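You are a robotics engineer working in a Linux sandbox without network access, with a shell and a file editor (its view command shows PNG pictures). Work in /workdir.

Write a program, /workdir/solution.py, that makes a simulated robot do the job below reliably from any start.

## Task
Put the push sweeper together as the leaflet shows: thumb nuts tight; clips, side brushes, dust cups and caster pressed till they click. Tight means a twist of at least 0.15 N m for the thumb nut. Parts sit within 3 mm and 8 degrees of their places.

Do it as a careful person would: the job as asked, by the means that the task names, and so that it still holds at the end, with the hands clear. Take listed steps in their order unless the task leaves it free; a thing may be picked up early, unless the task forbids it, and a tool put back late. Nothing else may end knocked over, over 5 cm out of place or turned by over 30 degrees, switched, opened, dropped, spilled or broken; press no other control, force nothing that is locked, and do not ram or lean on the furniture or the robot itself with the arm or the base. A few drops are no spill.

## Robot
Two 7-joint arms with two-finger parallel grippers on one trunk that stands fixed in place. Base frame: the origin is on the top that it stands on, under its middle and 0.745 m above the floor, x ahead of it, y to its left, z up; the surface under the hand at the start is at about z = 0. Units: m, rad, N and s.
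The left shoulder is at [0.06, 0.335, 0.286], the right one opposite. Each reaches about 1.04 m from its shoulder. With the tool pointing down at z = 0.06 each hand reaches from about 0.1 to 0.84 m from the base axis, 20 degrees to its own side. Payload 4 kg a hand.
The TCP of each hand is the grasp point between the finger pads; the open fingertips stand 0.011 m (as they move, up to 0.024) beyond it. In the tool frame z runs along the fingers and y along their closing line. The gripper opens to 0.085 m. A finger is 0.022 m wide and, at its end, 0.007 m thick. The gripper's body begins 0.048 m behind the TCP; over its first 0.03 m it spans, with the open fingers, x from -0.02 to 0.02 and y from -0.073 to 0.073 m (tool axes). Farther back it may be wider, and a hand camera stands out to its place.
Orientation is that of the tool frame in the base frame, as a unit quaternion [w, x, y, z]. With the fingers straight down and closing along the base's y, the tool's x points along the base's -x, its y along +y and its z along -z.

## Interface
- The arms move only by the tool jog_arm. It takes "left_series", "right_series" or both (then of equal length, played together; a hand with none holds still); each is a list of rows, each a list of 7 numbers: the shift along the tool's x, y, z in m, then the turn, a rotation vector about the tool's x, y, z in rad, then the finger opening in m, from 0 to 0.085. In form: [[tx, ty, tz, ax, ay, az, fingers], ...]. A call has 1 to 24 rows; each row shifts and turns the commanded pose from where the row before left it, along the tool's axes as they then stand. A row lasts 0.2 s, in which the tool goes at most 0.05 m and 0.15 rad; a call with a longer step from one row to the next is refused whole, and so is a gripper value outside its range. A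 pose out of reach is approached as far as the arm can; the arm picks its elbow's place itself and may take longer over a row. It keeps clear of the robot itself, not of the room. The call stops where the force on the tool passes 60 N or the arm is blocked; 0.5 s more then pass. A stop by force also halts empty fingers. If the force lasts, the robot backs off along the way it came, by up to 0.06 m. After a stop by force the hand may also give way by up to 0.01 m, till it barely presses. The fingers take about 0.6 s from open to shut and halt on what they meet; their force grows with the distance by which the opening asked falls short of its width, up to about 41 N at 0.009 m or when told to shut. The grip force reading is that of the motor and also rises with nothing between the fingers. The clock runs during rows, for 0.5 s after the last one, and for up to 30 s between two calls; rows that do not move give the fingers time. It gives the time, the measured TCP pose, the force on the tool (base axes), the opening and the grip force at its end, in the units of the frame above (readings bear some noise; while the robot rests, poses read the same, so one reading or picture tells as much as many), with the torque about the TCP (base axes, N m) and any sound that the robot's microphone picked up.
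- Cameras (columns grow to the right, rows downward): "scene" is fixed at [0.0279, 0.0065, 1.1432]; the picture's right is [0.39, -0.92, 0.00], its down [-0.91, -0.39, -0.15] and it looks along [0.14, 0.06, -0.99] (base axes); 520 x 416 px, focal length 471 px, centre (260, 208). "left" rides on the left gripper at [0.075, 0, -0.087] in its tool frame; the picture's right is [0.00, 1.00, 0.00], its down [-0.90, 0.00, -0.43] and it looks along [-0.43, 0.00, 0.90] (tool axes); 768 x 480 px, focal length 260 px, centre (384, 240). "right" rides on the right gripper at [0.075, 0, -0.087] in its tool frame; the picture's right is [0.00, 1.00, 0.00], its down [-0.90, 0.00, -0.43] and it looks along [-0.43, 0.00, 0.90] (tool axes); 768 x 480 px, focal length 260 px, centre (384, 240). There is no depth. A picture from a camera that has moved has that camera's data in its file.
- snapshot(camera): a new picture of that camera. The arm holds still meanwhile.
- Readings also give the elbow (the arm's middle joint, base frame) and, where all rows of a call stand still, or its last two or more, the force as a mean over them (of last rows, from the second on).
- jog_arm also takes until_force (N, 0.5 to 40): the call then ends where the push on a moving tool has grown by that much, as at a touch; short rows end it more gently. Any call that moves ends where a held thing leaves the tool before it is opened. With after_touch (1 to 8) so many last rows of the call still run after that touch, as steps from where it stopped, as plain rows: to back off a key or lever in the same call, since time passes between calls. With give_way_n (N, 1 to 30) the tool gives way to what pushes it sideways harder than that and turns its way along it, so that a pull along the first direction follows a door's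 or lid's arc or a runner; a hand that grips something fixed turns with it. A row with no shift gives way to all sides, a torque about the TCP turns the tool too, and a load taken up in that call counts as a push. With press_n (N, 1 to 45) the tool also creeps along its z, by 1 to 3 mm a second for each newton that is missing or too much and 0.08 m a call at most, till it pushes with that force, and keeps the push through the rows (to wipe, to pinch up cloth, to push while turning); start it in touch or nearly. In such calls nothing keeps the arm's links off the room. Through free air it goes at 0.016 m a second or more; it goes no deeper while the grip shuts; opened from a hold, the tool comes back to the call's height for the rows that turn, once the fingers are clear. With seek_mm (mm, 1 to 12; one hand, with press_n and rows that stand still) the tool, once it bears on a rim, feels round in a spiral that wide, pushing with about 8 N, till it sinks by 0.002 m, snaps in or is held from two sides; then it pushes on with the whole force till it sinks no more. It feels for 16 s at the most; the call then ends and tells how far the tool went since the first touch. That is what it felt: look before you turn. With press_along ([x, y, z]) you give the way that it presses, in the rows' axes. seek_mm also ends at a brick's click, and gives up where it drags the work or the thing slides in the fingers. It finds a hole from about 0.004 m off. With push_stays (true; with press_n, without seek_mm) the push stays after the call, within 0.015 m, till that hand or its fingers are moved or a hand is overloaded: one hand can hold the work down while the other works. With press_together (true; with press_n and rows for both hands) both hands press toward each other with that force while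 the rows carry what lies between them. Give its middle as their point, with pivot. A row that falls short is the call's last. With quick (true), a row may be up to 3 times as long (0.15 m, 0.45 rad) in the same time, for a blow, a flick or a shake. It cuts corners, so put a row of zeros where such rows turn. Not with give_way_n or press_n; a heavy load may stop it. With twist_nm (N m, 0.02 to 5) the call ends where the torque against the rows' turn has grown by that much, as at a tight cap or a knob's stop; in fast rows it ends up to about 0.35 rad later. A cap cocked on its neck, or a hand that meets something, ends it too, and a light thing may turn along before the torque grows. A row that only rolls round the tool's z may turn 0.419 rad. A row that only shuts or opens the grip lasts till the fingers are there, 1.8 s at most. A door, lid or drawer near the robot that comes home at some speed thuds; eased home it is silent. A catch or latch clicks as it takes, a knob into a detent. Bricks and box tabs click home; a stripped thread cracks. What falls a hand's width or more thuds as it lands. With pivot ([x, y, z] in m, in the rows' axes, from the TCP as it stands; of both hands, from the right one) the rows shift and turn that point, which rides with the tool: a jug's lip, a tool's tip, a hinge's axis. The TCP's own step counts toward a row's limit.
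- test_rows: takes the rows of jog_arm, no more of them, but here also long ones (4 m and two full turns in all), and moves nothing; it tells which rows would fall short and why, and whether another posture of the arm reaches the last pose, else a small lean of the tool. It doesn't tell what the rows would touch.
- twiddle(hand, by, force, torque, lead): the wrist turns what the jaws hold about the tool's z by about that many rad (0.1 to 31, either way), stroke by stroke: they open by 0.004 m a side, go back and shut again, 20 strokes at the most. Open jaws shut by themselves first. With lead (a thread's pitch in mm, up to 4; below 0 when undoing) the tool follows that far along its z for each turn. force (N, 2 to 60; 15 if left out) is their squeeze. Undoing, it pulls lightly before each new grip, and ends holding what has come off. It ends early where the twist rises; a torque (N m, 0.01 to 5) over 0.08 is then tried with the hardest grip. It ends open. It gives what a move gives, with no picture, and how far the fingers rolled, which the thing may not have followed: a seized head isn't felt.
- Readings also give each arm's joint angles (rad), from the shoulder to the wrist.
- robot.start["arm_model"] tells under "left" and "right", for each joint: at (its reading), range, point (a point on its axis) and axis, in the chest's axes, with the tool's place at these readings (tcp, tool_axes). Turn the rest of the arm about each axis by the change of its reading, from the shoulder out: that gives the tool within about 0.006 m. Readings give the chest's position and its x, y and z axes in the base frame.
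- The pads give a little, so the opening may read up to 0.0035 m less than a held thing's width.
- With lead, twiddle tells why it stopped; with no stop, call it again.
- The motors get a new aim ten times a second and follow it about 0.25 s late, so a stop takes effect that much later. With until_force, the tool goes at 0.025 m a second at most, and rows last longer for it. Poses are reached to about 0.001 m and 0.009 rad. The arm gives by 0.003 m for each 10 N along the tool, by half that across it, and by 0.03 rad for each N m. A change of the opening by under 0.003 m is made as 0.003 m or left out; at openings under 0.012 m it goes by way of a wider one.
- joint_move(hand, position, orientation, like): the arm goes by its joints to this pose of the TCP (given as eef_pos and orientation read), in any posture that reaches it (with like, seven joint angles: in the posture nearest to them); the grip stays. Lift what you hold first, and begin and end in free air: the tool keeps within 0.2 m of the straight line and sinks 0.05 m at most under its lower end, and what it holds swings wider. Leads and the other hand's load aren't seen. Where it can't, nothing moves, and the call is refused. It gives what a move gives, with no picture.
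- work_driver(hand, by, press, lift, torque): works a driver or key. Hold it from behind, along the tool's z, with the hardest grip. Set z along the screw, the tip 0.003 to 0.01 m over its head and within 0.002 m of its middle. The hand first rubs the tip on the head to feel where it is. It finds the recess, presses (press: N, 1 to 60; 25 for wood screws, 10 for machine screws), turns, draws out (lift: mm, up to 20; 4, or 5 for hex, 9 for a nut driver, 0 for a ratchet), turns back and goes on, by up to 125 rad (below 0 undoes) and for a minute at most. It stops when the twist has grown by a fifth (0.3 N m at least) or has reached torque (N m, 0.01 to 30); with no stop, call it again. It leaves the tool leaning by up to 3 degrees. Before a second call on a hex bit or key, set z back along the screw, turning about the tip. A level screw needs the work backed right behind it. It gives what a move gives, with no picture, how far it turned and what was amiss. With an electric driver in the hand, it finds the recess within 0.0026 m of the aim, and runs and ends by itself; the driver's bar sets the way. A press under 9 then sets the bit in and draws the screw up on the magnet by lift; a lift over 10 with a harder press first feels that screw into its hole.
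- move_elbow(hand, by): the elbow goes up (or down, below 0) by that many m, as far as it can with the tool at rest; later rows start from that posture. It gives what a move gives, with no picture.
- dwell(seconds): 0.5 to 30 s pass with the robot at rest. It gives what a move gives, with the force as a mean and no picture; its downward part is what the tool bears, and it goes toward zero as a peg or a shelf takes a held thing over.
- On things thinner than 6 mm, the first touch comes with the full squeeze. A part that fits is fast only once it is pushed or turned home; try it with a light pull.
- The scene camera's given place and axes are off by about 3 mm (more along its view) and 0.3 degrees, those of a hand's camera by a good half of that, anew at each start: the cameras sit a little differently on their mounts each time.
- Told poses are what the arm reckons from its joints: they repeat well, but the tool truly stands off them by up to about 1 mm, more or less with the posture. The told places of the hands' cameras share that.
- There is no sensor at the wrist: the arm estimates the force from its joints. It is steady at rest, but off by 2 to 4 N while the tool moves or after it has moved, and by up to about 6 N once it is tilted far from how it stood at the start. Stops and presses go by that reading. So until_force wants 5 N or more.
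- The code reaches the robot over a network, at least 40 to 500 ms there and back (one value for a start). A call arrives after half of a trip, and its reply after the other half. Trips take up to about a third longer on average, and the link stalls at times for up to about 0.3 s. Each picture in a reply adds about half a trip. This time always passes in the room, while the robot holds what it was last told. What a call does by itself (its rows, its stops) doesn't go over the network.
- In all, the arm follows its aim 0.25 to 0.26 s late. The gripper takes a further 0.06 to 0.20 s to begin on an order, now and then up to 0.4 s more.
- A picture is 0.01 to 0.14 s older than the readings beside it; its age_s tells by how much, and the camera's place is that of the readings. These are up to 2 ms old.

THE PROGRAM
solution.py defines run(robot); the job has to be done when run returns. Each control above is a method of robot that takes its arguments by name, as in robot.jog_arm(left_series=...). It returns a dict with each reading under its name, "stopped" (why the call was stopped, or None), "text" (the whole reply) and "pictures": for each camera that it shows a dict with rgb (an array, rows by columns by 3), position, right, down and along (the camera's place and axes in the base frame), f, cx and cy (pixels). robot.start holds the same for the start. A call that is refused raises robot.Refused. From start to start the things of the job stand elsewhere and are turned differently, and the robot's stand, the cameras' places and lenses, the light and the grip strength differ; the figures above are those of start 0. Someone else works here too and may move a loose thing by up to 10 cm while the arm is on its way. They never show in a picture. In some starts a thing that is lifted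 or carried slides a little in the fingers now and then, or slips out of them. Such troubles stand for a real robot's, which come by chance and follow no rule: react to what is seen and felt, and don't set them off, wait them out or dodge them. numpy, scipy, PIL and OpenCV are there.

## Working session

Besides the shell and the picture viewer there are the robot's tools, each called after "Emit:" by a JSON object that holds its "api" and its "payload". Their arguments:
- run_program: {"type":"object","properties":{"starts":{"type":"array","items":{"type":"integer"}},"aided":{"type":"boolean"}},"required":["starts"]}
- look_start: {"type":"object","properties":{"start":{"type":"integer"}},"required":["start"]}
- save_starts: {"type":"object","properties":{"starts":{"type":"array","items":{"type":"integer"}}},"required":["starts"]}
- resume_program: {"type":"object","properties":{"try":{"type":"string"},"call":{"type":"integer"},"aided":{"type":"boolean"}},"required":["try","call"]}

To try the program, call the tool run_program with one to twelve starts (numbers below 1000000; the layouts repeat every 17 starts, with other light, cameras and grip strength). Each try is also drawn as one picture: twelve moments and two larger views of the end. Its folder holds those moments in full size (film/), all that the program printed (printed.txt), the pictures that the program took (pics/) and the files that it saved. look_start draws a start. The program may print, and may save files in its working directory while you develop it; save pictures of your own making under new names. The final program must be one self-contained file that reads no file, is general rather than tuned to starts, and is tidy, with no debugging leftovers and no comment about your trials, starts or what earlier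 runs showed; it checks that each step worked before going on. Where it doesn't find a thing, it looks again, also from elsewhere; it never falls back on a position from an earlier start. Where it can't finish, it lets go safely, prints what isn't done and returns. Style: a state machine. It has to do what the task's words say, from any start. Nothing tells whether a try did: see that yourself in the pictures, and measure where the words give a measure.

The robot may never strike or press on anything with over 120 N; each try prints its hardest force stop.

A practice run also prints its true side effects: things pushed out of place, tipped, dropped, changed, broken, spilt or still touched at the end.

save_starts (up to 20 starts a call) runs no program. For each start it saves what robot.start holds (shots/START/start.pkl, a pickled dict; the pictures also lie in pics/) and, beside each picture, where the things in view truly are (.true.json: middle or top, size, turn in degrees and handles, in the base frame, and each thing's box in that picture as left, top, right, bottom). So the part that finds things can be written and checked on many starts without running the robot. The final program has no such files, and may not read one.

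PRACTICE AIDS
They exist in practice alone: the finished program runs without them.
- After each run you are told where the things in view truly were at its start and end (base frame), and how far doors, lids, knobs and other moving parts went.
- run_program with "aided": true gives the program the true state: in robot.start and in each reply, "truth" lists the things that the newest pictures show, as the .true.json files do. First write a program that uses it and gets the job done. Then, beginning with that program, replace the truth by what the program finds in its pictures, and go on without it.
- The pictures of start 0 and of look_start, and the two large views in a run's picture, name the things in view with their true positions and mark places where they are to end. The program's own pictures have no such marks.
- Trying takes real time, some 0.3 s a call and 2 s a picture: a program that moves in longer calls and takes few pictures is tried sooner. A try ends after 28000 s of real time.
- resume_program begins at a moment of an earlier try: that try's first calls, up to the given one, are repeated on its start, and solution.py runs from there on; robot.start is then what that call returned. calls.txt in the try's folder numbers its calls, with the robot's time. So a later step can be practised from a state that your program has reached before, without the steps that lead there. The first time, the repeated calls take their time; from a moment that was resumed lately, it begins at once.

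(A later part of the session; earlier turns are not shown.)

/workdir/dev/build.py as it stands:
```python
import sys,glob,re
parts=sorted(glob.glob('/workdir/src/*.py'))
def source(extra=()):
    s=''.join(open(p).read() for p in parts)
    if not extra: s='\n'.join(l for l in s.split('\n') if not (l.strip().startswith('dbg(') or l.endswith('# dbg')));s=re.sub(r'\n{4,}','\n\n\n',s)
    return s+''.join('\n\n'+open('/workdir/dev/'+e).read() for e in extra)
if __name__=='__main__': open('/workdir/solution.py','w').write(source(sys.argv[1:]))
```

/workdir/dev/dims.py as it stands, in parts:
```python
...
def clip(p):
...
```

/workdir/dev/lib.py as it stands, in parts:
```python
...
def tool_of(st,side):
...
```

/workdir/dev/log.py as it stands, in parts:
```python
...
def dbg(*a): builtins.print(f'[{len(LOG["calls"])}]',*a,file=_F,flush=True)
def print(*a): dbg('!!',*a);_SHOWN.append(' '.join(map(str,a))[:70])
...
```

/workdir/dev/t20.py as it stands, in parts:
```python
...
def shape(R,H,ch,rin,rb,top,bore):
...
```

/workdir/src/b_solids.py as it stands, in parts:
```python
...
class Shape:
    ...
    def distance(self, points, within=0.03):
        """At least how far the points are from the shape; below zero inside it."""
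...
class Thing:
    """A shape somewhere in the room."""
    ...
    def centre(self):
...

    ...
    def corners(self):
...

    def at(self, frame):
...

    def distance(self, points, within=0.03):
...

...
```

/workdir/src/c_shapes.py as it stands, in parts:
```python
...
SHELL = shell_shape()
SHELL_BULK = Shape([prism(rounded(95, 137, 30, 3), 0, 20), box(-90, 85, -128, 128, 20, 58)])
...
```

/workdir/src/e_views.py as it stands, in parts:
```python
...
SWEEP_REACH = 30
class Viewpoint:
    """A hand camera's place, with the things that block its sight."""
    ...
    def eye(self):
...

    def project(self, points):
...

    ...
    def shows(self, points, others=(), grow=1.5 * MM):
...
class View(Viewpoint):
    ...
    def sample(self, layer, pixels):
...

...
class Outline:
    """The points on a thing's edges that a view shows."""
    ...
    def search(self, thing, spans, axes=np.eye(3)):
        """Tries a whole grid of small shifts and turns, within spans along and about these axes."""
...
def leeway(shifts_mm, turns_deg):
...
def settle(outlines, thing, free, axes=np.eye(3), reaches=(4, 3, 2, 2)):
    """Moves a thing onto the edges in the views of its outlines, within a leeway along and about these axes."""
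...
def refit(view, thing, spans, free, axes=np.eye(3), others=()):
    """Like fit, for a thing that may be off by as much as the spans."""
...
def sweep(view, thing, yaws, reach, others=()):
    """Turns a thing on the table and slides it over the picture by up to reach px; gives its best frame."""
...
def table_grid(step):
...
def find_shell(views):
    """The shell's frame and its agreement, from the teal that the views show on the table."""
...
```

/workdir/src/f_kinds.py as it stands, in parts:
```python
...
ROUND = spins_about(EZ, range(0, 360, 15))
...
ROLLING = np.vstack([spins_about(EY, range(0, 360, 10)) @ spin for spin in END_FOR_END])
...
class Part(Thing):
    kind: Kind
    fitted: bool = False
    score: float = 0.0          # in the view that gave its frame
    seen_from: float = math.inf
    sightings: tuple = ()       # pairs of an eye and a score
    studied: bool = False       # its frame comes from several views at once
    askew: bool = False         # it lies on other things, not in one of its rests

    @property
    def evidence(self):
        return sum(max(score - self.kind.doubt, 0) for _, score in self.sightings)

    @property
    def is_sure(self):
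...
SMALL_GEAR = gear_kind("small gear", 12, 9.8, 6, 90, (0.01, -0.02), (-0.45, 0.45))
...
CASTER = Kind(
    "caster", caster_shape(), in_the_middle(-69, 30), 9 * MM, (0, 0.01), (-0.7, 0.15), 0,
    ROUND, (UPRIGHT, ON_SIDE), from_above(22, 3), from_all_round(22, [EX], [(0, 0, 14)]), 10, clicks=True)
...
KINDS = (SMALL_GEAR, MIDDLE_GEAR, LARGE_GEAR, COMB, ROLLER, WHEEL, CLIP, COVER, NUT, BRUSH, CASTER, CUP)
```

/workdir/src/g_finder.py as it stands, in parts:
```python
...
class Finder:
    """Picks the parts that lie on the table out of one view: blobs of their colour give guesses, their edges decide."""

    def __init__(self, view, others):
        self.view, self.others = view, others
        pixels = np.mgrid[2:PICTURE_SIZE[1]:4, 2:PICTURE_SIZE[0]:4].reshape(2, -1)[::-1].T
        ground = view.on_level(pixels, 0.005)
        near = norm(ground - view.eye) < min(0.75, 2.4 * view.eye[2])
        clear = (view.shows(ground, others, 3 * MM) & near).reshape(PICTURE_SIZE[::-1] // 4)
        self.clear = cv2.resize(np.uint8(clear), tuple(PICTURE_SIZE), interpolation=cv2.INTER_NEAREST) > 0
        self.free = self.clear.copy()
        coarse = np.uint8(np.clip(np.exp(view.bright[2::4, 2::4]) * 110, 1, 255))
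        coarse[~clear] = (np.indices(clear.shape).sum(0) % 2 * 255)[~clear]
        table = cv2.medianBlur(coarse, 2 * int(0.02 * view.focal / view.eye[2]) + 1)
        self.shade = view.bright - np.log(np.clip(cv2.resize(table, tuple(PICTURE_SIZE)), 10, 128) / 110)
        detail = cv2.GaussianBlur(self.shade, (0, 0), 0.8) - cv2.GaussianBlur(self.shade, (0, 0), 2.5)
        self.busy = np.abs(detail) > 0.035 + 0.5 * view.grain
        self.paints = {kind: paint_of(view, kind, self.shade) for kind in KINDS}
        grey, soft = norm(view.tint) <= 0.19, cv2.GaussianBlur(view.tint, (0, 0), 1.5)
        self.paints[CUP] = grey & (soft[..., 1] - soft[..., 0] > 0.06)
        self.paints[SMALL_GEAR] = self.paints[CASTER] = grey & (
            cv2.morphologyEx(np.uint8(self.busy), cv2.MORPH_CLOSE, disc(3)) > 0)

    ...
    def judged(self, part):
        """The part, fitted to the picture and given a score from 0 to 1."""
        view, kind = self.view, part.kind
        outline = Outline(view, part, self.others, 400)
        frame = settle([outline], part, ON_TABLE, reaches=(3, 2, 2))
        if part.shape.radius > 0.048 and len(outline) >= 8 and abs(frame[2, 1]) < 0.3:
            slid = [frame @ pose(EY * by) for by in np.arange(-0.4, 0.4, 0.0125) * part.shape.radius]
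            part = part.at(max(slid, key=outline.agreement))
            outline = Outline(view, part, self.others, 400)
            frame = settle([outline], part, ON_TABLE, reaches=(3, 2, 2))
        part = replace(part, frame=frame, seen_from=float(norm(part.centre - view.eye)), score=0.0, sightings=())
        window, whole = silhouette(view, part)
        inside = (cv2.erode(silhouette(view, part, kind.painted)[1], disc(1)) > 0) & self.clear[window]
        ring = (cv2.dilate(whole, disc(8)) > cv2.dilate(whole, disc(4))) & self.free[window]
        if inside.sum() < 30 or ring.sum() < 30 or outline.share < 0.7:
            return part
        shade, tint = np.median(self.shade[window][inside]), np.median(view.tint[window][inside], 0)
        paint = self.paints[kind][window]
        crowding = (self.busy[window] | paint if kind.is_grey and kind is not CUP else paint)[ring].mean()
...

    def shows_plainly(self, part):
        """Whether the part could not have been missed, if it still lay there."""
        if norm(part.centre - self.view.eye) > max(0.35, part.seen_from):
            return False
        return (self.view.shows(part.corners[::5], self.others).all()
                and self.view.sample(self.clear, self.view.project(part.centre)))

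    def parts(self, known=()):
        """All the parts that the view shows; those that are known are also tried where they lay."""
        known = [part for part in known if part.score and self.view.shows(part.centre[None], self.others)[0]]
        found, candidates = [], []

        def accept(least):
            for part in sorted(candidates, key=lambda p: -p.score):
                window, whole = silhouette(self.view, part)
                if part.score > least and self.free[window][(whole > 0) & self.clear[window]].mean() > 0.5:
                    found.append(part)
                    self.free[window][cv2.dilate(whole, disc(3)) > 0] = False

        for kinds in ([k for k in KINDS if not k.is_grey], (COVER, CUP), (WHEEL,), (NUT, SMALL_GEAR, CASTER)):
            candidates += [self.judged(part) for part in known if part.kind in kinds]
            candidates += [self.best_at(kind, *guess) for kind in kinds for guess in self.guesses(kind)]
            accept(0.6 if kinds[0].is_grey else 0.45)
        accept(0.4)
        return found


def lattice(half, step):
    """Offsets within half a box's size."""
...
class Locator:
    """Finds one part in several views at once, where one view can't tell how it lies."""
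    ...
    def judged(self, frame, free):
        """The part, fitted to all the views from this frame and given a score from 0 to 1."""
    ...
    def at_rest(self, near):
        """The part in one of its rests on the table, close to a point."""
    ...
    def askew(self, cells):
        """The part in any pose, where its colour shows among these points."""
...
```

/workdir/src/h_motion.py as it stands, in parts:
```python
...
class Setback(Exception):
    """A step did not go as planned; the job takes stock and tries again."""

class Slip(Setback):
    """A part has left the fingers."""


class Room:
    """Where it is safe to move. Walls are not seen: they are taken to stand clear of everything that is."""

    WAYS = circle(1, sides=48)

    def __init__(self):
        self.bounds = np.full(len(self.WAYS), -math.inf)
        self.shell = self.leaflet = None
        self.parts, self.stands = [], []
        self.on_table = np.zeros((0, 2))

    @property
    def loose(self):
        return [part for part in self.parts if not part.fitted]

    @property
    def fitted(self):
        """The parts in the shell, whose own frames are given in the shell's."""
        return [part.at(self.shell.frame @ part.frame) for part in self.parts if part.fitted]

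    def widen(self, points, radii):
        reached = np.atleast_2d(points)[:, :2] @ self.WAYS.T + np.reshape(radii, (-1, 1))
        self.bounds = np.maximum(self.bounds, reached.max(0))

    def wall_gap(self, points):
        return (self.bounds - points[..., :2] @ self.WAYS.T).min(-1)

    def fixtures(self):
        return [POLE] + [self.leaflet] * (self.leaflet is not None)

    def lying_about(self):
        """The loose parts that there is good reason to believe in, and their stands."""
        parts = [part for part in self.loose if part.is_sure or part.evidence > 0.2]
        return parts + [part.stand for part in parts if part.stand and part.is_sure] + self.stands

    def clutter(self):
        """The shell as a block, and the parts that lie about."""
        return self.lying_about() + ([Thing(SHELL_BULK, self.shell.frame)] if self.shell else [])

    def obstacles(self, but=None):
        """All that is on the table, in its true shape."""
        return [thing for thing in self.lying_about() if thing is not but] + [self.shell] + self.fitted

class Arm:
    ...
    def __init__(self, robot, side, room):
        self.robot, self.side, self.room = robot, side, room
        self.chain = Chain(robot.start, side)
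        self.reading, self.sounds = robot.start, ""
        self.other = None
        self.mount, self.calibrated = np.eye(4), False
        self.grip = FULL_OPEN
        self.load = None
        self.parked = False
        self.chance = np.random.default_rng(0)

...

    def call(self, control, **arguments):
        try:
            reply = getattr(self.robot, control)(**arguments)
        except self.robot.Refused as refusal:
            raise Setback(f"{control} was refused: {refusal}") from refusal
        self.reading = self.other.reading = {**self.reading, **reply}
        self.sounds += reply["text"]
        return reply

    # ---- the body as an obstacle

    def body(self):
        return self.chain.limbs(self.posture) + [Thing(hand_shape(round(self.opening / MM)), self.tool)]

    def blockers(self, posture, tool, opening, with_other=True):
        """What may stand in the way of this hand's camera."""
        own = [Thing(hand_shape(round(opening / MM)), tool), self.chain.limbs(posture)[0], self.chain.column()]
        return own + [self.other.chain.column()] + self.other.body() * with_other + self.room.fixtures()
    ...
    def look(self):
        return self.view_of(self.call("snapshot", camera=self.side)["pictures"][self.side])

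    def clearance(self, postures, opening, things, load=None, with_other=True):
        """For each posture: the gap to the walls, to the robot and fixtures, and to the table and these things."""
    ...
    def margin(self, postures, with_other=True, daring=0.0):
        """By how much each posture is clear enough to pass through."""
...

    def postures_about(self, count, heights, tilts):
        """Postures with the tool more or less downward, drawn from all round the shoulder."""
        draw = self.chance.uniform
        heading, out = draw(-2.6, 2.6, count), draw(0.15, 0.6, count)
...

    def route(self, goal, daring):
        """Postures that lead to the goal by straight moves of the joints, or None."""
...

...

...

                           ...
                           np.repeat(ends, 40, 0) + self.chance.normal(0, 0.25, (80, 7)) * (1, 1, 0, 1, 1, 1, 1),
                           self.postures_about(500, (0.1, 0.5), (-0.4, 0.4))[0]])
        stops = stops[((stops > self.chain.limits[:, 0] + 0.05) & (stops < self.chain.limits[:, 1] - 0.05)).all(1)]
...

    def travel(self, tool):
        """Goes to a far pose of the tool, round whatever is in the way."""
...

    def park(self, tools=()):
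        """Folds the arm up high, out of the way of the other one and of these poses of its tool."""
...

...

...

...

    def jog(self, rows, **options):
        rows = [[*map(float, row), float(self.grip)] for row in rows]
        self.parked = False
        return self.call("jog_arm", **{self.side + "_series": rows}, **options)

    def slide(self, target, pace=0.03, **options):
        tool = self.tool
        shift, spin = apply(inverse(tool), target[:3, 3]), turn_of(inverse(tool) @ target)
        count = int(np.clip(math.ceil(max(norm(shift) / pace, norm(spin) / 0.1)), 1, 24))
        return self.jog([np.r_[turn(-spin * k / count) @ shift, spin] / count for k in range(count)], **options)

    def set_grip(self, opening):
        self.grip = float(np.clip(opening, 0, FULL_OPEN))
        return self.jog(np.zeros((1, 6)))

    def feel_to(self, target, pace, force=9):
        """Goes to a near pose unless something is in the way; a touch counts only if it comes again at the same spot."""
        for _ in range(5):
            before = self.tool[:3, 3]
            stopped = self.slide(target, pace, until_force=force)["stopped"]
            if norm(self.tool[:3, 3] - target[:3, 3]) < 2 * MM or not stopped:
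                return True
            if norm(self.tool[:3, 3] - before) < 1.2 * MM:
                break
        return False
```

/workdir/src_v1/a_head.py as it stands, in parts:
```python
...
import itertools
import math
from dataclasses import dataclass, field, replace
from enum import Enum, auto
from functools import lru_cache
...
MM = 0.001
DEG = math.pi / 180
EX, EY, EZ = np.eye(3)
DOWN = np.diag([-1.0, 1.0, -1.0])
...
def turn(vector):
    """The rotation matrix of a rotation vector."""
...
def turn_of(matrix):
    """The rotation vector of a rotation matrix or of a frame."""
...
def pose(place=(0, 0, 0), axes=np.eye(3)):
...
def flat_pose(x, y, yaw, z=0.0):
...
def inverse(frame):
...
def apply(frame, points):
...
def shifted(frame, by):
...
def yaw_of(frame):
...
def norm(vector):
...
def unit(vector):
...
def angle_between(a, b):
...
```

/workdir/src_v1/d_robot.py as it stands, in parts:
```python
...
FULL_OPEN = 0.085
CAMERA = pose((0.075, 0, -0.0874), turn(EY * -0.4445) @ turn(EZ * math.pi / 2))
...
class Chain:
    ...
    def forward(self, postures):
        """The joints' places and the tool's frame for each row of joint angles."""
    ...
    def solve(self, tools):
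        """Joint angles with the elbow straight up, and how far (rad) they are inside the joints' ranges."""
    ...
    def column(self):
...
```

```bash
cd /workdir && grep -B4 -A3 'no way there' runs/013*/log.txt | cut -c1-220 | head -70; grep -n -i 'refus' runs/013*/calls.txt | cut -c1-400 | head
```

```text
runs/013_start2/log.txt-[544]   down [ 0.36 -0.45 -0.04] [ 0.1 -0.2 -0. ] [-0.5 -0.7  0.5]
runs/013_start2/log.txt-[545]   width 27.2 34.9 [-0.4 -0.6  0.8]
runs/013_start2/log.txt-[546]   load 0.67 [ 0.13  0.13 -0.09] [-0.1  0.2  0.2] 27.2
runs/013_start2/log.txt-[547] ALIGN 1063.0
runs/013_start2/log.txt:[547] !! setback: joint_move was refused: it found no way there; nothing moved
runs/013_start2/log.txt-[547] RECOVER 1063.0
runs/013_start2/log.txt-[551]   notice ['clip0.79']
runs/013_start2/log.txt-[551] CHOOSE 1067.9
--
runs/013_start4/log.txt-[514]   down [-0.01  0.07 -0.62] [-0.1  0.1 -0.1] [ 2.2 -0.8 -1.5]
runs/013_start4/log.txt-[515]   width 26.8 29.9 [ 1.9 -0.6 -1.5]
runs/013_start4/log.txt-[516]   load 0.59 [-0.75 -0.18  0.47] [-0.5 -0.5 -0.5] 26.8
runs/013_start4/log.txt-[517] SET_ASIDE 957.0
runs/013_start4/log.txt:[520] !! setback: joint_move was refused: it found no way there; nothing moved
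runs/013_start4/log.txt-[520] RECOVER 967.7
runs/013_start4/log.txt-[524]   notice ['cover0.89', 'clip0.64', 'caste0.39', 'caste0.35']
runs/013_start4/log.txt-[524] CHOOSE 972.3
--
runs/013_start4/log.txt-[642]   placed 0.15 [ 0.01 -0.08  3.09] [-0.2  0.3 -0.3]
runs/013_start4/log.txt-[642] CHOOSE 1473.3
runs/013_start4/log.txt-[642] PLAN side brush left 0.29 [0.061 0.087 0.039] [0.455 0.125 0.008] tilt 0
runs/013_start4/log.txt-[642] PICK 1473.3
runs/013_start4/log.txt:[643] !! setback: joint_move was refused: it found no way there; nothing moved
runs/013_start4/log.txt-[643] RECOVER 1481.9
runs/013_start4/log.txt-[645]   notice ['dust 0.80', 'thumb0.38']
runs/013_start4/log.txt-[645] CHOOSE 1483.2
--
runs/013_start7/log.txt-[623]   notice ['side 0.81', 'cover0.39']
runs/013_start7/log.txt-[623] CHOOSE 1375.5
runs/013_start7/log.txt-[623] PLAN side brush left 3.15 [0.061 0.087 0.039] [ 0.146 -0.418  0.008] tilt 20
runs/013_start7/log.txt-[623] PICK 1375.5
runs/013_start7/log.txt:[625] !! setback: joint_move was refused: it found no way there; nothing moved
runs/013_start7/log.txt-[625] RECOVER 1386.1
runs/013_start7/log.txt-[629]   notice []
runs/013_start7/log.txt-[629] CHOOSE 1390.0
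runs/013_start7/log.txt-[629] PLAN side brush left 4.95 [0.061 0.087 0.039] [ 0.146 -0.418  0.008] tilt 20
runs/013_start7/log.txt-[629] PICK 1390.0
runs/013_start7/log.txt:[630] !! setback: joint_move was refused: it found no way there; nothing moved
runs/013_start7/log.txt-[630] RECOVER 1395.0
runs/013_start7/log.txt-[634]   notice []
runs/013_start7/log.txt-[634] CHOOSE 1398.1
```

```bash
cd /workdir && cat dev/t6.py dev/t13.py dev/t14.py dev/t22.py dev/show.py dev/ov.py; head -c 1500 runs/013_start1/calls.txt
```

```text
from lib import *
import lib;lib.dbg=lambda *a:None
r=Rec(f'010_start{sys.argv[1]}');mounts={}
for side in ('left','right'):
    idx=[i for i,e in enumerate(r.V) if e['side']==side][4:];vs=[r.view(i) for i in idx];f,a=find_shell(vs);mounts[side],f,ag=calibrate(vs,Thing(SHELL,f),np.eye(4))
vs=[r.view(i,mounts[r.V[i]['side']]) for i in range(2,len(r.V))]
room=r.room;arms=list(r.arms.values());room.shell=Thing(SHELL,f)
for a in arms: room.widen(a.chain.shoulder,0.1)
room.widen(np.zeros(3),0.2);room.widen(room.leaflet.corners,0)
sc=Scout(room,arms);sc.stake_out(room.shell);pl=Planner(room,arms)
for v in vs: sc.notice(v)
0 and print([(p.kind.name,round(p.score,2)) for p in sorted(room.parts,key=lambda p:KINDS.index(p.kind))])
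for kind in KINDS:
    places=list(kind.places);staged=False
    while places:
        parts=sorted((p for p in room.loose if p.kind is kind),key=lambda p:-Scout.trust(p))[:len(places)]
        t=time.time();plan=parts and pl.best(parts,places,not staged)
        if not plan or plan.cost>3:
            for p in parts: print('   take',p.centre,round(p.score,2),[pl.taking(a,p,room.obstacles(but=p)).min().round(2) for a in arms])
            for q in places: print('   place',[pl.placing(a,kind,q,room.obstacles()).min().round(2) for a in arms])
        if not plan: print(kind.name,'NONE');break
        T=plan.part.frame@plan.grasp;T2=(room.shell.frame if plan.place is not None else np.eye(4))@plan.goal@plan.grasp
        if plan.cost>3: print(kind.name,plan.arm.side,round(plan.cost,2),plan.part.centre[:2],'lean',round(math.acos(-T[2,2])/DEG),round(math.acos(max(-1,min(1,-T2[2,2])))/DEG),'STAGE' if plan.place is None else '',round(time.time()-t,1))
        room.parts.remove(plan.part);p=plan.part.at(plan.goal);p.fitted=plan.place is not None;room.parts.append(p)
        places=[q for q in places if q is not plan.place];staged=plan.place is None

p=Part(ROLLER.shape,room.shell.frame@ROLLER.places[0],ROLLER)
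b=hand_beads(47)
for sp,a in zip(ROLLING,range(-50,51,10)):
    T=p.frame@sp@ROLLER.grasps[0];c=apply(T,b[:,:3])
    print(a,[round((t.distance(c)-b[:,3]).min()*1000,1) for t in [room.shell]+[q for q in room.fitted if q.kind is COMB]],end='; ')
from lib import *
import lib;lib.dbg=lambda *a:None
# detections of the survey views, independent of each other
def work(name):
    r=Rec(name);first=min(i for i,e in enumerate(r.V) if any(p[2] for p in e['parts']) or e['load']);out=[]
    mounts={e['side']:e['mount'] for e in r.V[:first]};shell=r.V[first]['shell']
    for i in range(2,min(first,17)):
        v=r.view(i,mounts[r.V[i]['side']]);r.room.shell=Thing(SHELL,shell);t=time.time()
        for p in Finder(v,[Thing(SHELL_BULK,shell)]).parts(): out.append((i,p.kind.name,p.frame,p.score,p.seen_from))
    return out
if __name__=='__main__':
    from multiprocessing import Pool
    cv2.setNumThreads(1)
    names=sys.argv[1:];t=time.time()
    pickle.dump(dict(zip(names,Pool(2).map(work,names))),open('/tmp/det.pkl','wb'));print(time.time()-t)
from lib import *
K={k.name:k for k in KINDS}
for name,dets in pickle.load(open('/tmp/det.pkl','rb')).items():
    s=int(name.split('start')[1])%17;cl=[]
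    for i,k,f,sc,d in dets:
        c=apply(f,K[k].shape.centre)
        for q in cl:
            if q[0]==k and norm(q[1]-c)<0.012:q[2].append((sc,d));break
        else: cl.append((k,c,[(sc,d)]))
    out=[]
    for k in K:
        T=[np.array(t['centre']) for t in truth(s,TN.get(k,k))];Q=[q for q in cl if q[0]==k]
        ev=lambda q:sum(max(a-0.4,0) for a,_ in q[2])
        sure=[q for q in Q if ev(q)>=0.38];miss=sum(not any(norm(t-q[1])<0.012 for q in Q) for t in T)
        if len(sure)!=len(K[k].places) or miss and k!='side brush' or any(0.2<ev(q)<0.38 for q in Q):
            out.append(k[:6]+' '+','.join(('*' if any(norm(t-q[1])<0.012 for t in T) else '')+f'{len(q[2])}x{max(q[2])[0]:.2f}' for q in sorted(Q,key=ev,reverse=True) if ev(q)>0.1)+' MISS'*miss)
    print(name,' | '.join(out))
from lib import *
import lib;lib.dbg=lambda *a:None
ims=[]
for f,vs in pickle.load(open('/tmp/caster.pkl','rb')):
    V=[]
    for im,fr,fo,mid,gr,li in vs:
        v=View(dict(right=fr[:3,0],down=fr[:3,1],along=fr[:3,2],position=fr[:3,3],f=fo,cx=mid[0]+.5,cy=mid[1]+.5,rgb=im.astype(np.float32)*120),np.eye(4),[Thing(hand_shape(85),fr@inverse(CAMERA))]);v.grain=gr
        if all(norm(v.eye-w.eye)>0.03 for w in V): V.append(v)
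    if len(V)<2: continue
    c0=apply(f,[0,0,0.012]);t=time.time();p=Locator(CASTER,V[:4],[]).at_rest(c0);print(len(V),round(p.score,2),round(time.time()-t,1),round(Locator(CASTER,V[:4],[]).at_rest(c0+[0.035,0,0]).score,2))
    for v in (V+[None]*4)[:4]:
        if v is None: ims.append(np.zeros((9,9,3),np.uint8));continue
        c=v.project(c0).astype(int);R=int(0.024*260/((c0-v.eye)@v.frame[:3,2]));z=80/R
        im=cv2.resize(np.pad(canvas(v),((R,R),(R,R),(0,0)))[c[1]:c[1]+2*R,c[0]:c[0]+2*R],None,fx=z,fy=z,interpolation=cv2.INTER_CUBIC)
        dots(im,v,p,z,(255,0,0),r=8,off=c-R);ims.append(im)
save(ims,8)
import sys,re,glob,os
# show.py runglob [regex] [-from N] [-to N]
a=sys.argv[1:];pat=a[1] if len(a)>1 else '.';lo,hi=(int(a[2]),int(a[3])) if len(a)>3 else (0,9999)
for d in sorted(glob.glob('/workdir/runs/'+a[0])):
    f=d+'/log.txt' if os.path.exists(d+'/log.txt') else d+'/printed.txt';print('##',d.split('/')[-1]);last=None;n=0
    for l in open(f):
        l=re.sub(r'np.float\d+','',l.rstrip());m=re.match(r'\[(\d+)\]',l);n=int(m.group(1)) if m else n
        l=re.sub(r'stopped in row (\d+) \(\w+ hand\): the force on the tool changed by as much as was asked; the commanded pose now lies on the row.s line, as far along as the tool got',r'TOUCH\1',l)
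        l=re.sub(r' +',' ',l).replace('[ ','[').replace(' ]',']').replace('; the commanded pose is now the measured one','')
        if lo<=n<=hi and re.search(pat,l) and l!=last: print(l[:330]);last=l
from lib import *
# ov.py run scale crop(x0,y0,x1,y1) cols [-n] calls...   overlays what the program believed after that look
a=sys.argv[1:];raw='-n' in a;a=[x for x in a if x!='-n'];sc=float(a[1]);x0,y0,x1,y1=map(int,a[2].split(','));ims=[];recs={}
for tok in a[4:]:
    run,n=(tok.split(':') if ':' in tok else (a[0],tok));r=recs.setdefault(run,None) or Rec(run);recs[run]=r
    i=min(range(len(r.V)),key=lambda i:abs(r.V[i]['n']-int(n)));v=r.view(i)
    im=cv2.resize(np.clip(v.image[y0:y1,x0:x1]**0.8*140,0,255).astype(np.uint8),None,fx=sc,fy=sc,interpolation=cv2.INTER_CUBIC)
    if not raw:
        if i+1<len(r.V) and r.V[i+1]['shell'] is not None: r.room.shell=Thing(SHELL,r.V[i+1]['shell'])
        arm=v.arm;L=[]
        if arm.load:
            nx=r.V[i+1]['load'] if i+1<len(r.V) else None
            L=[arm.load.at(arm.tool@(nx[1] if nx else arm.load.frame))];dots(im,v,L[0],sc,(255,0,0),r=10,off=(x0,y0))
        dots(im,v,r.room.shell,sc,(255,255,0),L+r.room.fitted,r=8,off=(x0,y0))
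        for p in r.room.loose+r.room.fitted: dots(im,v,p,sc,(255,0,255),L,r=6,off=(x0,y0))
    cv2.putText(im,f'{run[-7:]} {v.n}',(3,12),0,0.45,(255,255,255),1);ims.append(im)
save(ims,int(a[3]))
1 2.5 s jog_arm
2 3.6 s jog_arm
3 5.7 s joint_move
4 9.5 s joint_move
5 14.6 s joint_move
6 17.6 s joint_move
7 17.8 s snapshot
8 23.3 s joint_move
9 23.5 s snapshot
10 29.1 s joint_move
11 29.2 s snapshot
12 34.7 s joint_move
13 34.9 s snapshot
14 43.5 s joint_move
15 43.6 s snapshot
16 58.5 s joint_move
17 58.7 s snapshot
18 65.0 s joint_move
19 65.1 s snapshot
20 71.8 s joint_move
21 76.2 s joint_move
22 84.7 s joint_move
23 84.8 s snapshot
24 99.6 s joint_move
25 99.7 s snapshot
26 105.3 s joint_move
27 105.4 s snapshot
28 111.2 s joint_move
29 111.3 s snapshot
30 122.0 s joint_move
31 122.1 s snapshot
32 132.3 s joint_move
33 132.5 s snapshot
34 136.9 s joint_move
35 137.0 s snapshot
36 143.2 s joint_move
37 151.6 s joint_move
38 152.5 s jog_arm
39 152.7 s snapshot
40 154.8 s jog_arm
41 154.9 s snapshot
42 157.8 s jog_arm
43 159.1 s jog_arm
44 159.2 s snapshot
45 161.4 s jog_arm
46 172.9 s joint_move
47 173.0 s snapshot
48 174.8 s jog_arm
49 174.9 s snapshot
50 176.0 s jog_arm
51 177.1 s jog_arm
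52 178.1 s jog_arm
53 179.2 s jog_arm
54 180.3 s jog_arm
55 181.5 s jog_arm
56 182.8 s jog_arm
57 184.1 s jog_arm
58 185.3 s jog_arm
59 186.6 s jog_arm
60 187.9 s jog_arm
61 189.2 s jog_arm
62 190.4 s jog_arm
63 191.7 s jog_arm
64 193.0 s jog_arm
65 194.3 s jog_arm
66 195.5 s jog_arm
67 196.4 s jog_arm
68 197.3 s jog_arm
69 198.2 s jog_arm
70 199.1 s jog_arm
71 199.9 s jog_arm
72 200.8 s jog_arm
73 203.9 s jog_arm
74 207.2 s jog_arm
75 210.3 s jog_arm
76 211.3 s jog_arm
77 213.2 
```

```bash
cd /workdir/dev && cat > t23.py <<'E'
from lib import *
E=[]
for f in glob.glob('/workdir/runs/013*/log.pkl'):
    L=pickle.load(open(f,'rb'));aim={};last={}
    for ctl,a,r in L['calls']:
        if ctl=='snapshot':continue
        if ctl=='joint_move':
            s=a['hand'];w,x,y,z=a['orientation'];aim[s]=pose(a['position'],Rotation.from_quat([x,y,z,w]).as_matrix());mv=1;kind='J'
        elif ctl=='jog_arm':
            s='left' if 'left_series' in a else 'right'
            if aim.get(s) is None or len(a)>1 or r['stopped']: aim[s]=None;last[s]=None;continue
            b=aim[s]
            for row in a[s+'_series']: aim[s]=aim[s]@pose(row[:3],turn(row[3:6]))
            mv=norm(aim[s][:3,3]-b[:3,3]);kind='R'
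        else: aim[a['hand']]=None;continue
        if r['stopped']: aim[s]=None;continue
        e=(tool_of(r,s)[:3,3]-aim[s][:3,3])/MM
        if last.get(s) is not None and norm(np.array(r[s+'_wrist_force']))<4.5: E.append((kind,last[s][0],mv,last[s][1],e))
        last[s]=(kind,e)
for name,sel in (('J',lambda t:t[0]=='J'),('R after J',lambda t:t[0]=='R' and t[1]=='J' and t[2]>0.005),('R long',lambda t:t[0]=='R' and t[1]=='R' and t[2]>0.012),('R short',lambda t:t[0]=='R' and t[1]=='R' and 0.002<t[2]<0.012),('R tiny',lambda t:t[0]=='R' and t[1]=='R' and 0.0001<t[2]<0.002),('R zero',lambda t:t[0]=='R' and t[2]<0.0001)):
    S=[t for t in E if sel(t) and norm(t[3])<3 and norm(t[4])<3];a=np.array([t[3] for t in S]);b=np.array([t[4] for t in S])
    print(name,len(S),'mean',b.mean(0),'sd',b.std(0),'slope',(a*b).sum(0)/(a*a).sum(0),'diff sd',(b-a).std(0))
E
python t23.py
```

```text
J 339 mean [-0.08   0.013 -0.061] sd [0.315 0.301 0.299] slope [0.053 0.07  0.039] diff sd [0.432 0.422 0.42 ]
R after J 71 mean [-0.062  0.023 -0.108] sd [0.255 0.329 0.336] slope [0.082 0.089 0.178] diff sd [0.37  0.416 0.447]
R long 97 mean [-0.159 -0.008 -0.164] sd [0.314 0.336 0.346] slope [0.062 0.104 0.098] diff sd [0.383 0.405 0.436]
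R short 896 mean [-0.058  0.02  -0.042] sd [0.486 0.526 0.586] slope [0.666 0.694 0.434] diff sd [0.403 0.416 0.629]
R tiny 121 mean [-0.014 -0.004  0.105] sd [0.32  0.332 0.424] slope [0.251 0.193 0.296] diff sd [0.386 0.407 0.484]
R zero 163 mean [ 0.034 -0.015 -0.011] sd [0.235 0.257 0.282] slope [0.576 0.724 0.533] diff sd [0.187 0.164 0.257]
```

```bash
cd /workdir && python - <<'E'
import re
def sub(path, old, new, count=1):
    s=open(path).read(); assert old in s, (path, old[:60]); open(path,'w').write(s.replace(old,new,count))

# ---- Part
sub('src/f_kinds.py','''    sightings: tuple = ()       # pairs of an eye and a score
''','''    evidence: float = 0.0       # gathered over all the views of it
    eyes: tuple = ()            # the places from which it has been seen
''')
sub('src/f_kinds.py','''    @property
    def evidence(self):
        return sum(max(score - self.kind.doubt, 0) for _, score in self.sightings)

''','')
sub('src/f_kinds.py','''    @property
    def stand(self):
        """The stand on which it lies, if any."""''','''    def overlaps(self, other):
        return min(self.distance(other.centre[None])[0], other.distance(self.centre[None])[0]) < 3 * MM or (
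            norm(self.centre - other.centre) < 0.015)

    def offset_from(self, frame):
        """The shift of its middle from that in another frame, and the least turn that makes a difference."""
        turns = np.sum((self.frame @ self.kind.spins)[:, :3, :3] * frame[:3, :3], (1, 2))
        return norm(self.centre - apply(frame, self.shape.centre)), math.acos(min((turns.max() - 1) / 2, 1))

    def move_to(self, frame):
        """Takes that one of the frame's likenesses which is nearest to its own."""
        frames = frame @ self.kind.likenesses
        self.frame = frames[np.sum(frames[:, :3, :3] * self.frame[:3, :3], (1, 2)).argmax()]

    @property
    def stand(self):
        """The stand on which it lies, if any."""''')

# ---- Finder
sub('src/g_finder.py','''    def __init__(self, view, others):
        self.view, self.others = view, others
''','''    def __init__(self, view, others, kinds=KINDS):
        self.view, self.others, self.kinds = view, others, kinds
''')
sub('src/g_finder.py','''        part = replace(part, frame=frame, seen_from=float(norm(part.centre - view.eye)), score=0.0, sightings=())''',
'''        part = Part(kind.shape, frame, kind, seen_from=float(norm(part.centre - view.eye)))''')
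sub('src/g_finder.py','''    def shows_plainly(self, part):
        """Whether the part could not have been missed, if it still lay there."""
        if norm(part.centre - self.view.eye) > max(0.35, part.seen_from):
            return False
        return (self.view.shows(part.corners[::5], self.others).all()
                and self.view.sample(self.clear, self.view.project(part.centre)))
''','''    def misses(self, part):
        """Whether the part is not there, although the view shows its spot plainly."""
        view = self.view
        if part.askew or norm(part.centre - view.eye) > np.clip(part.seen_from, 0.35, 0.5):
            return False
        plain = view.shows(part.corners[::5], self.others).mean() > 0.9 and view.sample(self.clear, view.project(part.centre))
        return plain and self.judged(part).score < part.kind.doubt - (0.2 if part.is_sure else 0.05)
''')
sub('src/g_finder.py','''        known = [part for part in known if part.score and self.view.shows(part.centre[None], self.others)[0]]''',
'''        known = [part for part in known if not part.askew and self.view.shows(part.centre[None], self.others)[0]]''')
sub('src/g_finder.py','''for kind in kinds for guess in self.guesses(kind)]''','''for kind in kinds if kind in self.kinds
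                           for guess in self.guesses(kind)]''')

# ---- motion
sub('src/h_motion.py','''class Slip(Setback):
    """A part has left the fingers."""
''','''class Slip(Setback):
    """A part has left the fingers."""


class Refusal(Setback):
    """The robot has refused a call."""
''')
sub('src/h_motion.py','''        self.parts, self.stands = [], []
''','''        self.parts, self.stands = [], []
        self.open_places = {kind: list(kind.places) for kind in KINDS}
''')
sub('src/h_motion.py','''    @property
    def loose(self):''','''    @property
    def wanted(self):
        """The kinds that are still to be fitted, in the leaflet's order."""
        return [kind for kind in KINDS if self.open_places[kind]]

    @property
    def loose(self):''')
sub('src/h_motion.py','''        self.reading, self.sounds = robot.start, ""
        self.other = None
        self.mount, self.calibrated = np.eye(4), False
        self.grip = FULL_OPEN
        self.load = None
        self.parked = False
''','''        self.reading, self.other = robot.start, None
        self.mount, self.calibrated = np.eye(4), False
        self.aim, self.grip = self.tool, FULL_OPEN      # what the arm and the fingers were last told
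        self.load = None                                # the part in the fingers, in the tool's frame
        self.parked = self.heard_click = False
''')
s=open('src/h_motion.py').read()
a=s.index('    def call(self, control');b=s.index('    # ---- the body as an obstacle')
s=s[:a]+'''    @property
    def twist(self):
        """The torque that holds the tool back from rolling forward."""
        return -float(self.tool[:3, 2] @ self.reading[self.side + "_moment"])

    @property
    def carried(self):
        return self.load.at(self.tool @ self.load.frame)

    def call(self, control, aim=None, **arguments):
        """Works a control; aim is the pose that it leaves the arm with, where that is known."""
        try:
            reply = getattr(self.robot, control)(**arguments)
        except self.robot.Refused as refusal:
            raise Refusal(f"{control} was refused: {refusal}") from refusal
        self.reading = self.other.reading = {**self.reading, **reply}
        self.aim = self.tool if aim is None or reply["stopped"] else aim
        self.heard_click |= bool(re.search("heard:.*(snap|click)", reply["text"]))
        if self.load and ("left the tool" in str(reply["stopped"]) or self.opening < 2 * MM):
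            load, self.load = self.load, None
            raise Slip(f"the {load.kind.name} has slipped out")
        return reply

'''+s[b:]
s=s.replace('''self.call("snapshot", camera=self.side)''','''self.call("snapshot", self.aim, camera=self.side)''')
a=s.index('    def postures_about(');b=s.index('    def route(')
s=s[:a]+'''    def postures_about(self, middle, count, radii, heights, tilt):
        """Postures, and their poses, with the tool more or less downward, drawn from all round a point."""
        draw = self.chance.uniform
        heading, yaw, out = draw(-math.pi, math.pi, count), draw(-math.pi, math.pi, count), draw(*radii, count)
        tools = np.tile(np.eye(4), (count, 1, 1))
        tools[:, :3, :3] = Rotation.from_euler("ZY", np.c_[yaw, draw(-tilt, tilt, count)]).as_matrix() @ DOWN
        tools[:, :3, 3] = np.c_[middle[0] + out * np.cos(heading), middle[1] + out * np.sin(heading), draw(*heights, count)]
        postures, slack = self.chain.solve(tools)
        return postures[slack > 0.1], tools[slack > 0.1]

'''+s[b:]
s=s.replace('''self.postures_about(500, (0.1, 0.5), (-0.4, 0.4))[0]''','''self.postures_about(self.chain.shoulder, 600, (0.15, 0.6), (0.1, 0.5), 0.4)[0]''')
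a=s.index('    def travel(');b=s.index('    def park(')
s=s[:a]+'''    def swing(self, posture, tool):
        """One leg of a long move; where the robot refuses it, rows follow the same path."""
        x, y, z, w = Rotation.from_matrix(tool[:3, :3]).as_quat().tolist()
        try:
            stopped = self.call("joint_move", tool, hand=self.side, position=tool[:3, 3].tolist(),
                                orientation=[w, x, y, z], like=posture.tolist())["stopped"]
        except Refusal:
            dbg('REFUSED', self.side, self.posture, posture, tool[:3, 3], 'other', self.other.posture, self.clearance(np.linspace(self.posture, posture, 9), self.opening, []))
            if np.abs(posture - self.posture).max() < 0.3:
                return self.slide(tool)
            halfway = (self.posture + posture) / 2
            self.swing(halfway, self.chain.forward(halfway[None])[1][0])
            return self.swing(posture, tool)
        if stopped:
            raise Setback(f"the {self.side} arm was {stopped}")

    def travel(self, tool):
        """Goes to a far pose of the tool, round whatever is in the way."""
        goal = self.chain.solve(tool[None])[0][0]
        if np.abs(goal - self.posture).max() < 0.01:
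            return
        route = self.route(goal, 0) or self.route(goal, 0.006) or self.route(goal, 0.012)
        if route is None:
            raise Setback(f"the {self.side} arm finds no free way")
        self.parked = False
        legs = [leg for a, b in zip([self.posture] + route, route) for leg in self.legs(a, b)]
        for leg, frame in zip(legs, [*self.chain.forward(np.array(legs))[1][:-1], tool]):
            self.swing(leg, frame)

'''+s[b:]
a=s.index('    def jog(')
s=s[:a]+'''    def jog(self, rows, **options):
        aim = self.aim
        for row in rows:
            aim = aim @ pose(row[:3], turn(row[3:]))
        series = {self.side + "_series": [[*map(float, row), self.grip] for row in rows]}
        self.parked = False
        return self.call("jog_arm", None if "press_n" in options else aim, **series, **options)

    def step(self, target, pace):
        """Tells the tool to go straight to a pose, by so much in each row."""
        shift, spin = apply(inverse(self.aim), target[:3, 3]), turn_of(inverse(self.aim) @ target)
        count = int(np.clip(math.ceil(max(norm(shift) / pace, norm(spin) / 0.1)), 1, 24))
        stopped = self.jog([np.r_[turn(-spin * k / count) @ shift, spin] / count for k in range(count)])["stopped"]
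        if stopped:
            raise Setback(f"the {self.side} arm was {stopped}")

    def slide(self, target, pace=0.012):
        """Goes straight to a pose, through free air."""
        self.step(target, pace)
        if norm(self.tool[:3, 3] - target[:3, 3]) > 5 * MM:
            self.aim = self.tool
            raise Setback(f"the {self.side} hand falls short of its aim")

    def sink(self, target):
        """Goes to a near pose in short steps, as far as nothing is in the way; tells whether it got there."""
        start, unloaded = self.aim[:3, 3], self.force
        way = target[:3, 3] - start
        for place in np.linspace(start, target[:3, 3], math.ceil(norm(way) / (3.8 * MM)) + 1)[1:]:
            self.step(pose(place, target[:3, :3]), 2 * MM)
            lag = (place - self.tool[:3, 3]) @ unit(way)
            if lag > 1.3 * MM and (unloaded - self.force) @ unit(way) > 3.5 or lag > 3.5 * MM:
                dbg('    blocked', round(lag / MM, 1), self.force - unloaded, 'to go', round(norm(target[:3, 3] - self.tool[:3, 3]) / MM, 1))
                self.step(shifted(self.aim, -lag * unit(way)), 2 * MM)
                return False
        return True

    def push_down(self, force, rows=np.zeros((10, 6)), **options):
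        return self.jog(rows, press_n=force, press_along=(-self.aim[2, :3]).tolist(), **options)

    def set_grip(self, opening):
        self.grip = float(np.clip(opening, 0, FULL_OPEN))
        if abs(self.opening - self.grip) > 1.5 * MM:
            self.jog(np.zeros((1, 6)))
'''
open('src/h_motion.py','w').write(s)
sub('src/a_head.py','import math\n','import math\nimport re\n')
E
cat > src/j_scout.py <<'E'


# ---------------------------------------------------------------- keeping track of what is on the table

SEEN_IN_PASSING = leeway((10, 10, 0.7), (0.25, 0.25, 10))
ELBOW_ROOM, LEAST_ROOM = 0.105, 0.06


class Scout:
    """Looks round with the hands' cameras and keeps the room's list of things up to date."""

    def __init__(self, room, arms):
        self.room, self.arms = room, arms
        self.cells = table_grid(0.03)[0]
        self.unseen = np.zeros(len(self.cells))
        self.surroundings = ELBOW_ROOM
        self.dismissed = []

    def stake_out(self, thing, radius):
        """A thing shows that there is table under it and room about it."""
        self.room.widen(thing.centre if isinstance(thing, Part) else thing.corners, radius)
        self.room.on_table = np.vstack([self.room.on_table, thing.corners[::7, :2]])

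    # ---- what one view tells

    def track_shell(self, view, others=()):
        """Fits the shell to the view, and tells how well it agrees."""
        shell, hiding = self.room.shell, self.room.fitted + list(others)
        shell = shell.at(flat_pose(*shell.frame[:2, 3], yaw_of(shell.frame)))
        share = view.shows(apply(shell.frame, SHELL.points[::20]), others).mean()
        if share < 0.15:
            return 0.0

        def fitted_from(frame):
            return refit(view, shell.at(frame), leeway((5, 5, 0), (0, 0, 2)), SEEN_IN_PASSING, others=hiding)

        frame, agreement = fitted_from(shell.frame)
        if agreement < 0.55:
            guesses = [sweep(view, shell, np.arange(-8, 8.1) * DEG, SWEEP_REACH, hiding)]
            guesses += [find_shell([view])[0]] if agreement < 0.35 and share > 0.4 else []
            moved, better = max(map(fitted_from, guesses), key=lambda result: result[1])
            frame, agreement = (moved, better) if better > agreement + 0.05 else (frame, agreement)
        if agreement > 0.35:
            self.room.shell = shell.at(frame)
        return agreement

    def notice(self, view):
        """Takes in all that a view shows; gives the score of each part that is in it."""
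        room = self.room
        self.track_shell(view)
        finder = Finder(view, [Thing(SHELL_BULK, room.shell.frame)], room.wanted)
        scores = {}
        for sighting in filter(self.is_likely, finder.parts(room.loose)):
            part = self.take_in(sighting, view.eye)
            if part:
                scores[part] = sighting.score
        for part in room.loose:
            if part not in scores and finder.misses(part):
                dbg('  missed', part.kind.name, part.centre, round(part.evidence, 2))
                room.parts.remove(part)
            elif part in scores and part.is_sure:
                self.stake_out(part, self.surroundings)
        self.unseen[self.covered_by(view)] *= 0.1
        dbg('  notice', [f'{p.kind.name[:7]}{s:.2f}' + '' * p.is_upright + '^' * (not p.is_upright) for p, s in scores.items()])
        return scores

    def is_likely(self, part):
        foot = part.centre[None] * (1, 1, 0) + EZ * MM
        things = self.room.fixtures() + [arm.chain.column() for arm in self.arms] + self.room.stands * (not part.kind.perch)
        return all(thing.distance(foot)[0] > 0 for thing in things)

    def take_in(self, new, eye):
        """Merges a sighting with what is known to lie there; gives the part that it stands for, if any."""
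        rivals = [old for old in self.room.loose if old.overlaps(new)]
        part = max((old for old in rivals if old.kind is new.kind), key=lambda old: old.trust, default=new)
        if any(old is not part and (old.studied or old.trust + 0.3 * old.evidence > new.trust + 0.3 * part.evidence)
               for old in rivals):
            return None
        self.room.parts = [old for old in self.room.parts if old not in rivals] + [part]
        if all(norm(eye - other) > 0.03 for other in part.eyes):
            part.evidence = min(part.evidence + max(new.score - new.kind.doubt, 0), 1)
            part.eyes += (eye,)
        shift, twist = part.offset_from(new.frame)
        is_near = new.seen_from < 0.3
        if part.studied and not (is_near and shift > 7 * MM and new.score > new.kind.doubt + 0.15):
            return part
        if twist > 25 * DEG and 0.7 * part.trust < new.trust < part.trust / 0.7:
            part.evidence = min(part.evidence, 0.3)
        if is_near or new.trust > part.trust:
            part.move_to(new.frame)
            part.score, part.seen_from, part.studied, part.askew = new.score, new.seen_from, False, False
        return part

    # ---- looking for things

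    def covered_by(self, viewpoint):
        """The cells of the table that a camera sees well."""
        distances = norm(self.cells - viewpoint.eye)
        seen = (distances < 0.5) & (viewpoint.eye[2] > 0.6 * distances) & (self.unseen > 0)
        seen[seen] = viewpoint.shows(self.cells[seen], [Thing(SHELL_BULK, self.room.shell.frame)], 0.015)
        return seen

    def doubt(self, around, spread):
        """Marks the table about a point as wanting a look."""
        cells, room = self.cells, self.room
        near = np.min([norm((cells - arm.chain.shoulder)[:, :2]) for arm in self.arms], 0) < 0.8
        free = np.all([thing.distance(cells + EZ * 0.01) > 0.01 for thing in room.fixtures() + room.clutter()], 0)
        before = apply(inverse(room.leaflet.frame), cells)[:, 0] < 0.2
        want = np.exp(-(norm((cells - around)[:, :2]) / spread) ** 2) * near * free * before
        self.unseen = np.maximum(self.unseen, want * (want > 0.1))

    def best_view(self, arms, draw, merit):
        """Takes a picture from the best of the postures that are drawn for these arms."""
        choices = []
        for arm in arms:
            postures, tools = draw(arm)
            free = arm.margin(postures, with_other=False) > 0 if len(postures) else []
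            for posture, tool in zip(postures[free][:80], tools[free]):
                viewpoint = Viewpoint(tool @ CAMERA, arm.blockers(posture, tool, FULL_OPEN, with_other=False))
                effort = 0.4 * arm.parked + 0.03 * np.abs(posture - arm.posture).max()
                choices.append((merit(viewpoint) * (1 - effort), arm, tool))
        if not choices:
            raise Setback("there is no room to take a look")
        _, arm, tool = max(choices, key=lambda choice: choice[0])
        arm.other.park([tool])
        arm.grip = FULL_OPEN
        arm.travel(tool)
        arm.set_grip(FULL_OPEN)
        return arm.look()

    def look_round(self, arms=None):
        """Takes in the view that shows most of what has not been seen."""
        self.notice(self.best_view(
            arms or self.arms, lambda arm: arm.postures_about(arm.chain.shoulder, 1800, (0.15, 0.6), (0.2, 0.3), 0.5),
            lambda viewpoint: self.unseen @ self.covered_by(viewpoint)))

    def views_of(self, point, spread, count=3):
        """Near views of what lies about a point, from different sides."""
        probes, views = point + lattice((spread, spread, 0), spread / 2), []
        hiding = [thing for thing in self.room.obstacles() if thing.distance(point[None])[0] > 5 * MM]

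        def merit(viewpoint):
            novelty = min([angle_between(view.eye - point, viewpoint.eye - point) for view in views] + [50 * DEG])
            steepness = min(unit(viewpoint.eye - point)[2], 0.85)
            shown = viewpoint.shows(probes, hiding, 6 * MM).mean()
            return (shown * steepness) ** 2 * (novelty + 0.1) / max(norm(viewpoint.eye - point), 0.19 + spread / 2)

        for _ in range(count):
            views.append(self.best_view(
                self.arms, lambda arm: arm.postures_about(point, 700, (0, 0.22), (0.08, 0.18), 0.45), merit))
            self.track_shell(views[-1])
        return views

    def accept(self, part):
        """Enters a part that has been found in several views, unless it shows too poorly."""
        dbg('  located', part.kind.name, round(part.score, 2), part.centre, 'up', part.frame[2, :3], 'askew' * part.askew)
        if part.score < part.kind.doubt - 0.1:
            return False
        self.room.parts = [old for old in self.room.parts if old.fitted or old.studied or not old.overlaps(part)] + [part]
        self.stake_out(part, self.surroundings)
        return True

    def study(self, part):
        """Settles from several sides what a part is, and how it lies."""
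        room, kind = self.room, part.kind
        views = self.views_of(part.centre, 0.7 * part.shape.radius)
        room.parts.remove(part)
        others = [thing for thing in room.obstacles() if thing.distance(part.centre[None], 0.15)[0] < 0.15]
        alike = [k for k in room.wanted if k is kind or {k, kind} == {SMALL_GEAR, CASTER}]
        found = max((Locator(k, views, others).at_rest(part.centre) for k in alike), key=lambda p: p.score)
        if found.score < 0.5 and any(thing.distance(found.corners).min() < 8 * MM for thing in others):
            leaning = Locator(kind, views, others).askew(part.centre + lattice((0.025, 0.025, 0.02), 4 * MM))
            found = leaning if leaning.score > found.score + 0.08 else found
        if not self.accept(found):
            self.dismissed.append(part)
            for view in views:
                self.notice(view)

    def rummage(self, kind, point, spread):
        """Looks for a part that may have come to lie on other things or in the shell."""
        point = point * (1, 1, 0) + EZ * 0.03
        views = self.views_of(point, 0.7 * spread, 4)
        others = [thing for thing in self.room.obstacles() if thing.distance(point[None], 0.3)[0] < 2 * spread]
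        found = Locator(kind, views, others).askew(point + lattice((spread, spread, 0.025), 5 * MM))
        if not self.accept(found):
            for view in views:
                self.notice(view)

    def sees_in_place(self, part, views):
        """Whether the views show a part where it is meant to be."""
        kind, hiding = part.kind, self.room.fitted + [self.room.shell]
        outlines = [Outline(view, part, hiding) for view in views]
        spans = np.r_[0, 0, 3 * MM, 0, 0, kind.period / 2 * (kind.spins is ROUND)]
        frames = [settle(outlines, part.at(start), leeway((0.5, 0.5, 3), (2, 2, 5)), reaches=(3, 2, 2))
                  for start in (part.frame, outlines[0].search(part, np.minimum(spans, 0.3)))]
        agreement, frame = max(((np.mean([outline.agreement(f) for outline in outlines]), f) for f in frames),
                               key=lambda result: result[0])
        shift, _ = part.at(frame).offset_from(part.frame)
        tilt = angle_between(frame[:3, 1 if kind.spins is ROLLING else 2], part.frame[:3, 1 if kind.spins is ROLLING else 2])
        dbg('  placed', kind.name, len(views), round(agreement, 2), off(frame, part.frame))
        return agreement > 0.4 and shift < (6.5 if kind.clicks else 2.7) * MM and tilt < 7 * DEG

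    def calibrate(self, arm):
        """Finds how the camera sits on its hand, by looking at the shell from all sides."""
        room, views = self.room, []
        for height, heading in ((0.16, 0), (0.1, 90), (0.16, 180), (0.1, 270)):
            tools = np.array([room.shell.frame @ flat_pose(x, y, (heading + off) * DEG) @ pose((0.02, 0, height), DOWN)
                              for x, y in ((0, 0), (0, 0.07), (0, -0.07), (0.07, 0), (-0.07, 0))
                              for off in (0, -20, 20, -40, 40)])
            postures, slack = arm.chain.solve(tools)
            usable = (slack > 0.1) & (arm.margin(postures, with_other=False) > 0)
            if usable.any():
                arm.other.park([tools[usable.argmax()]])
                arm.travel(tools[usable.argmax()])
                views.append(arm.look())
        if len(views) < 2:
            raise Setback(f"the {arm.side} hand can't get over the shell")
        frame, mount = find_shell(views)[0], arm.mount
        for _ in range(2):
            mount, frame, agreement = calibrate(views, Thing(SHELL, frame), mount)
        dbg('calibrated', arm.side, len(views), (mount[:3, 3] / MM).round(2), (turn_of(mount) / MM).round(1), round(agreement, 2))
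        room.shell = Thing(SHELL, frame)
        if agreement < 0.35:
            raise Setback(f"the {arm.side} camera's views of the shell don't agree")
        arm.mount, arm.calibrated = mount, True
        return views
E
```

```text
(no output)
```

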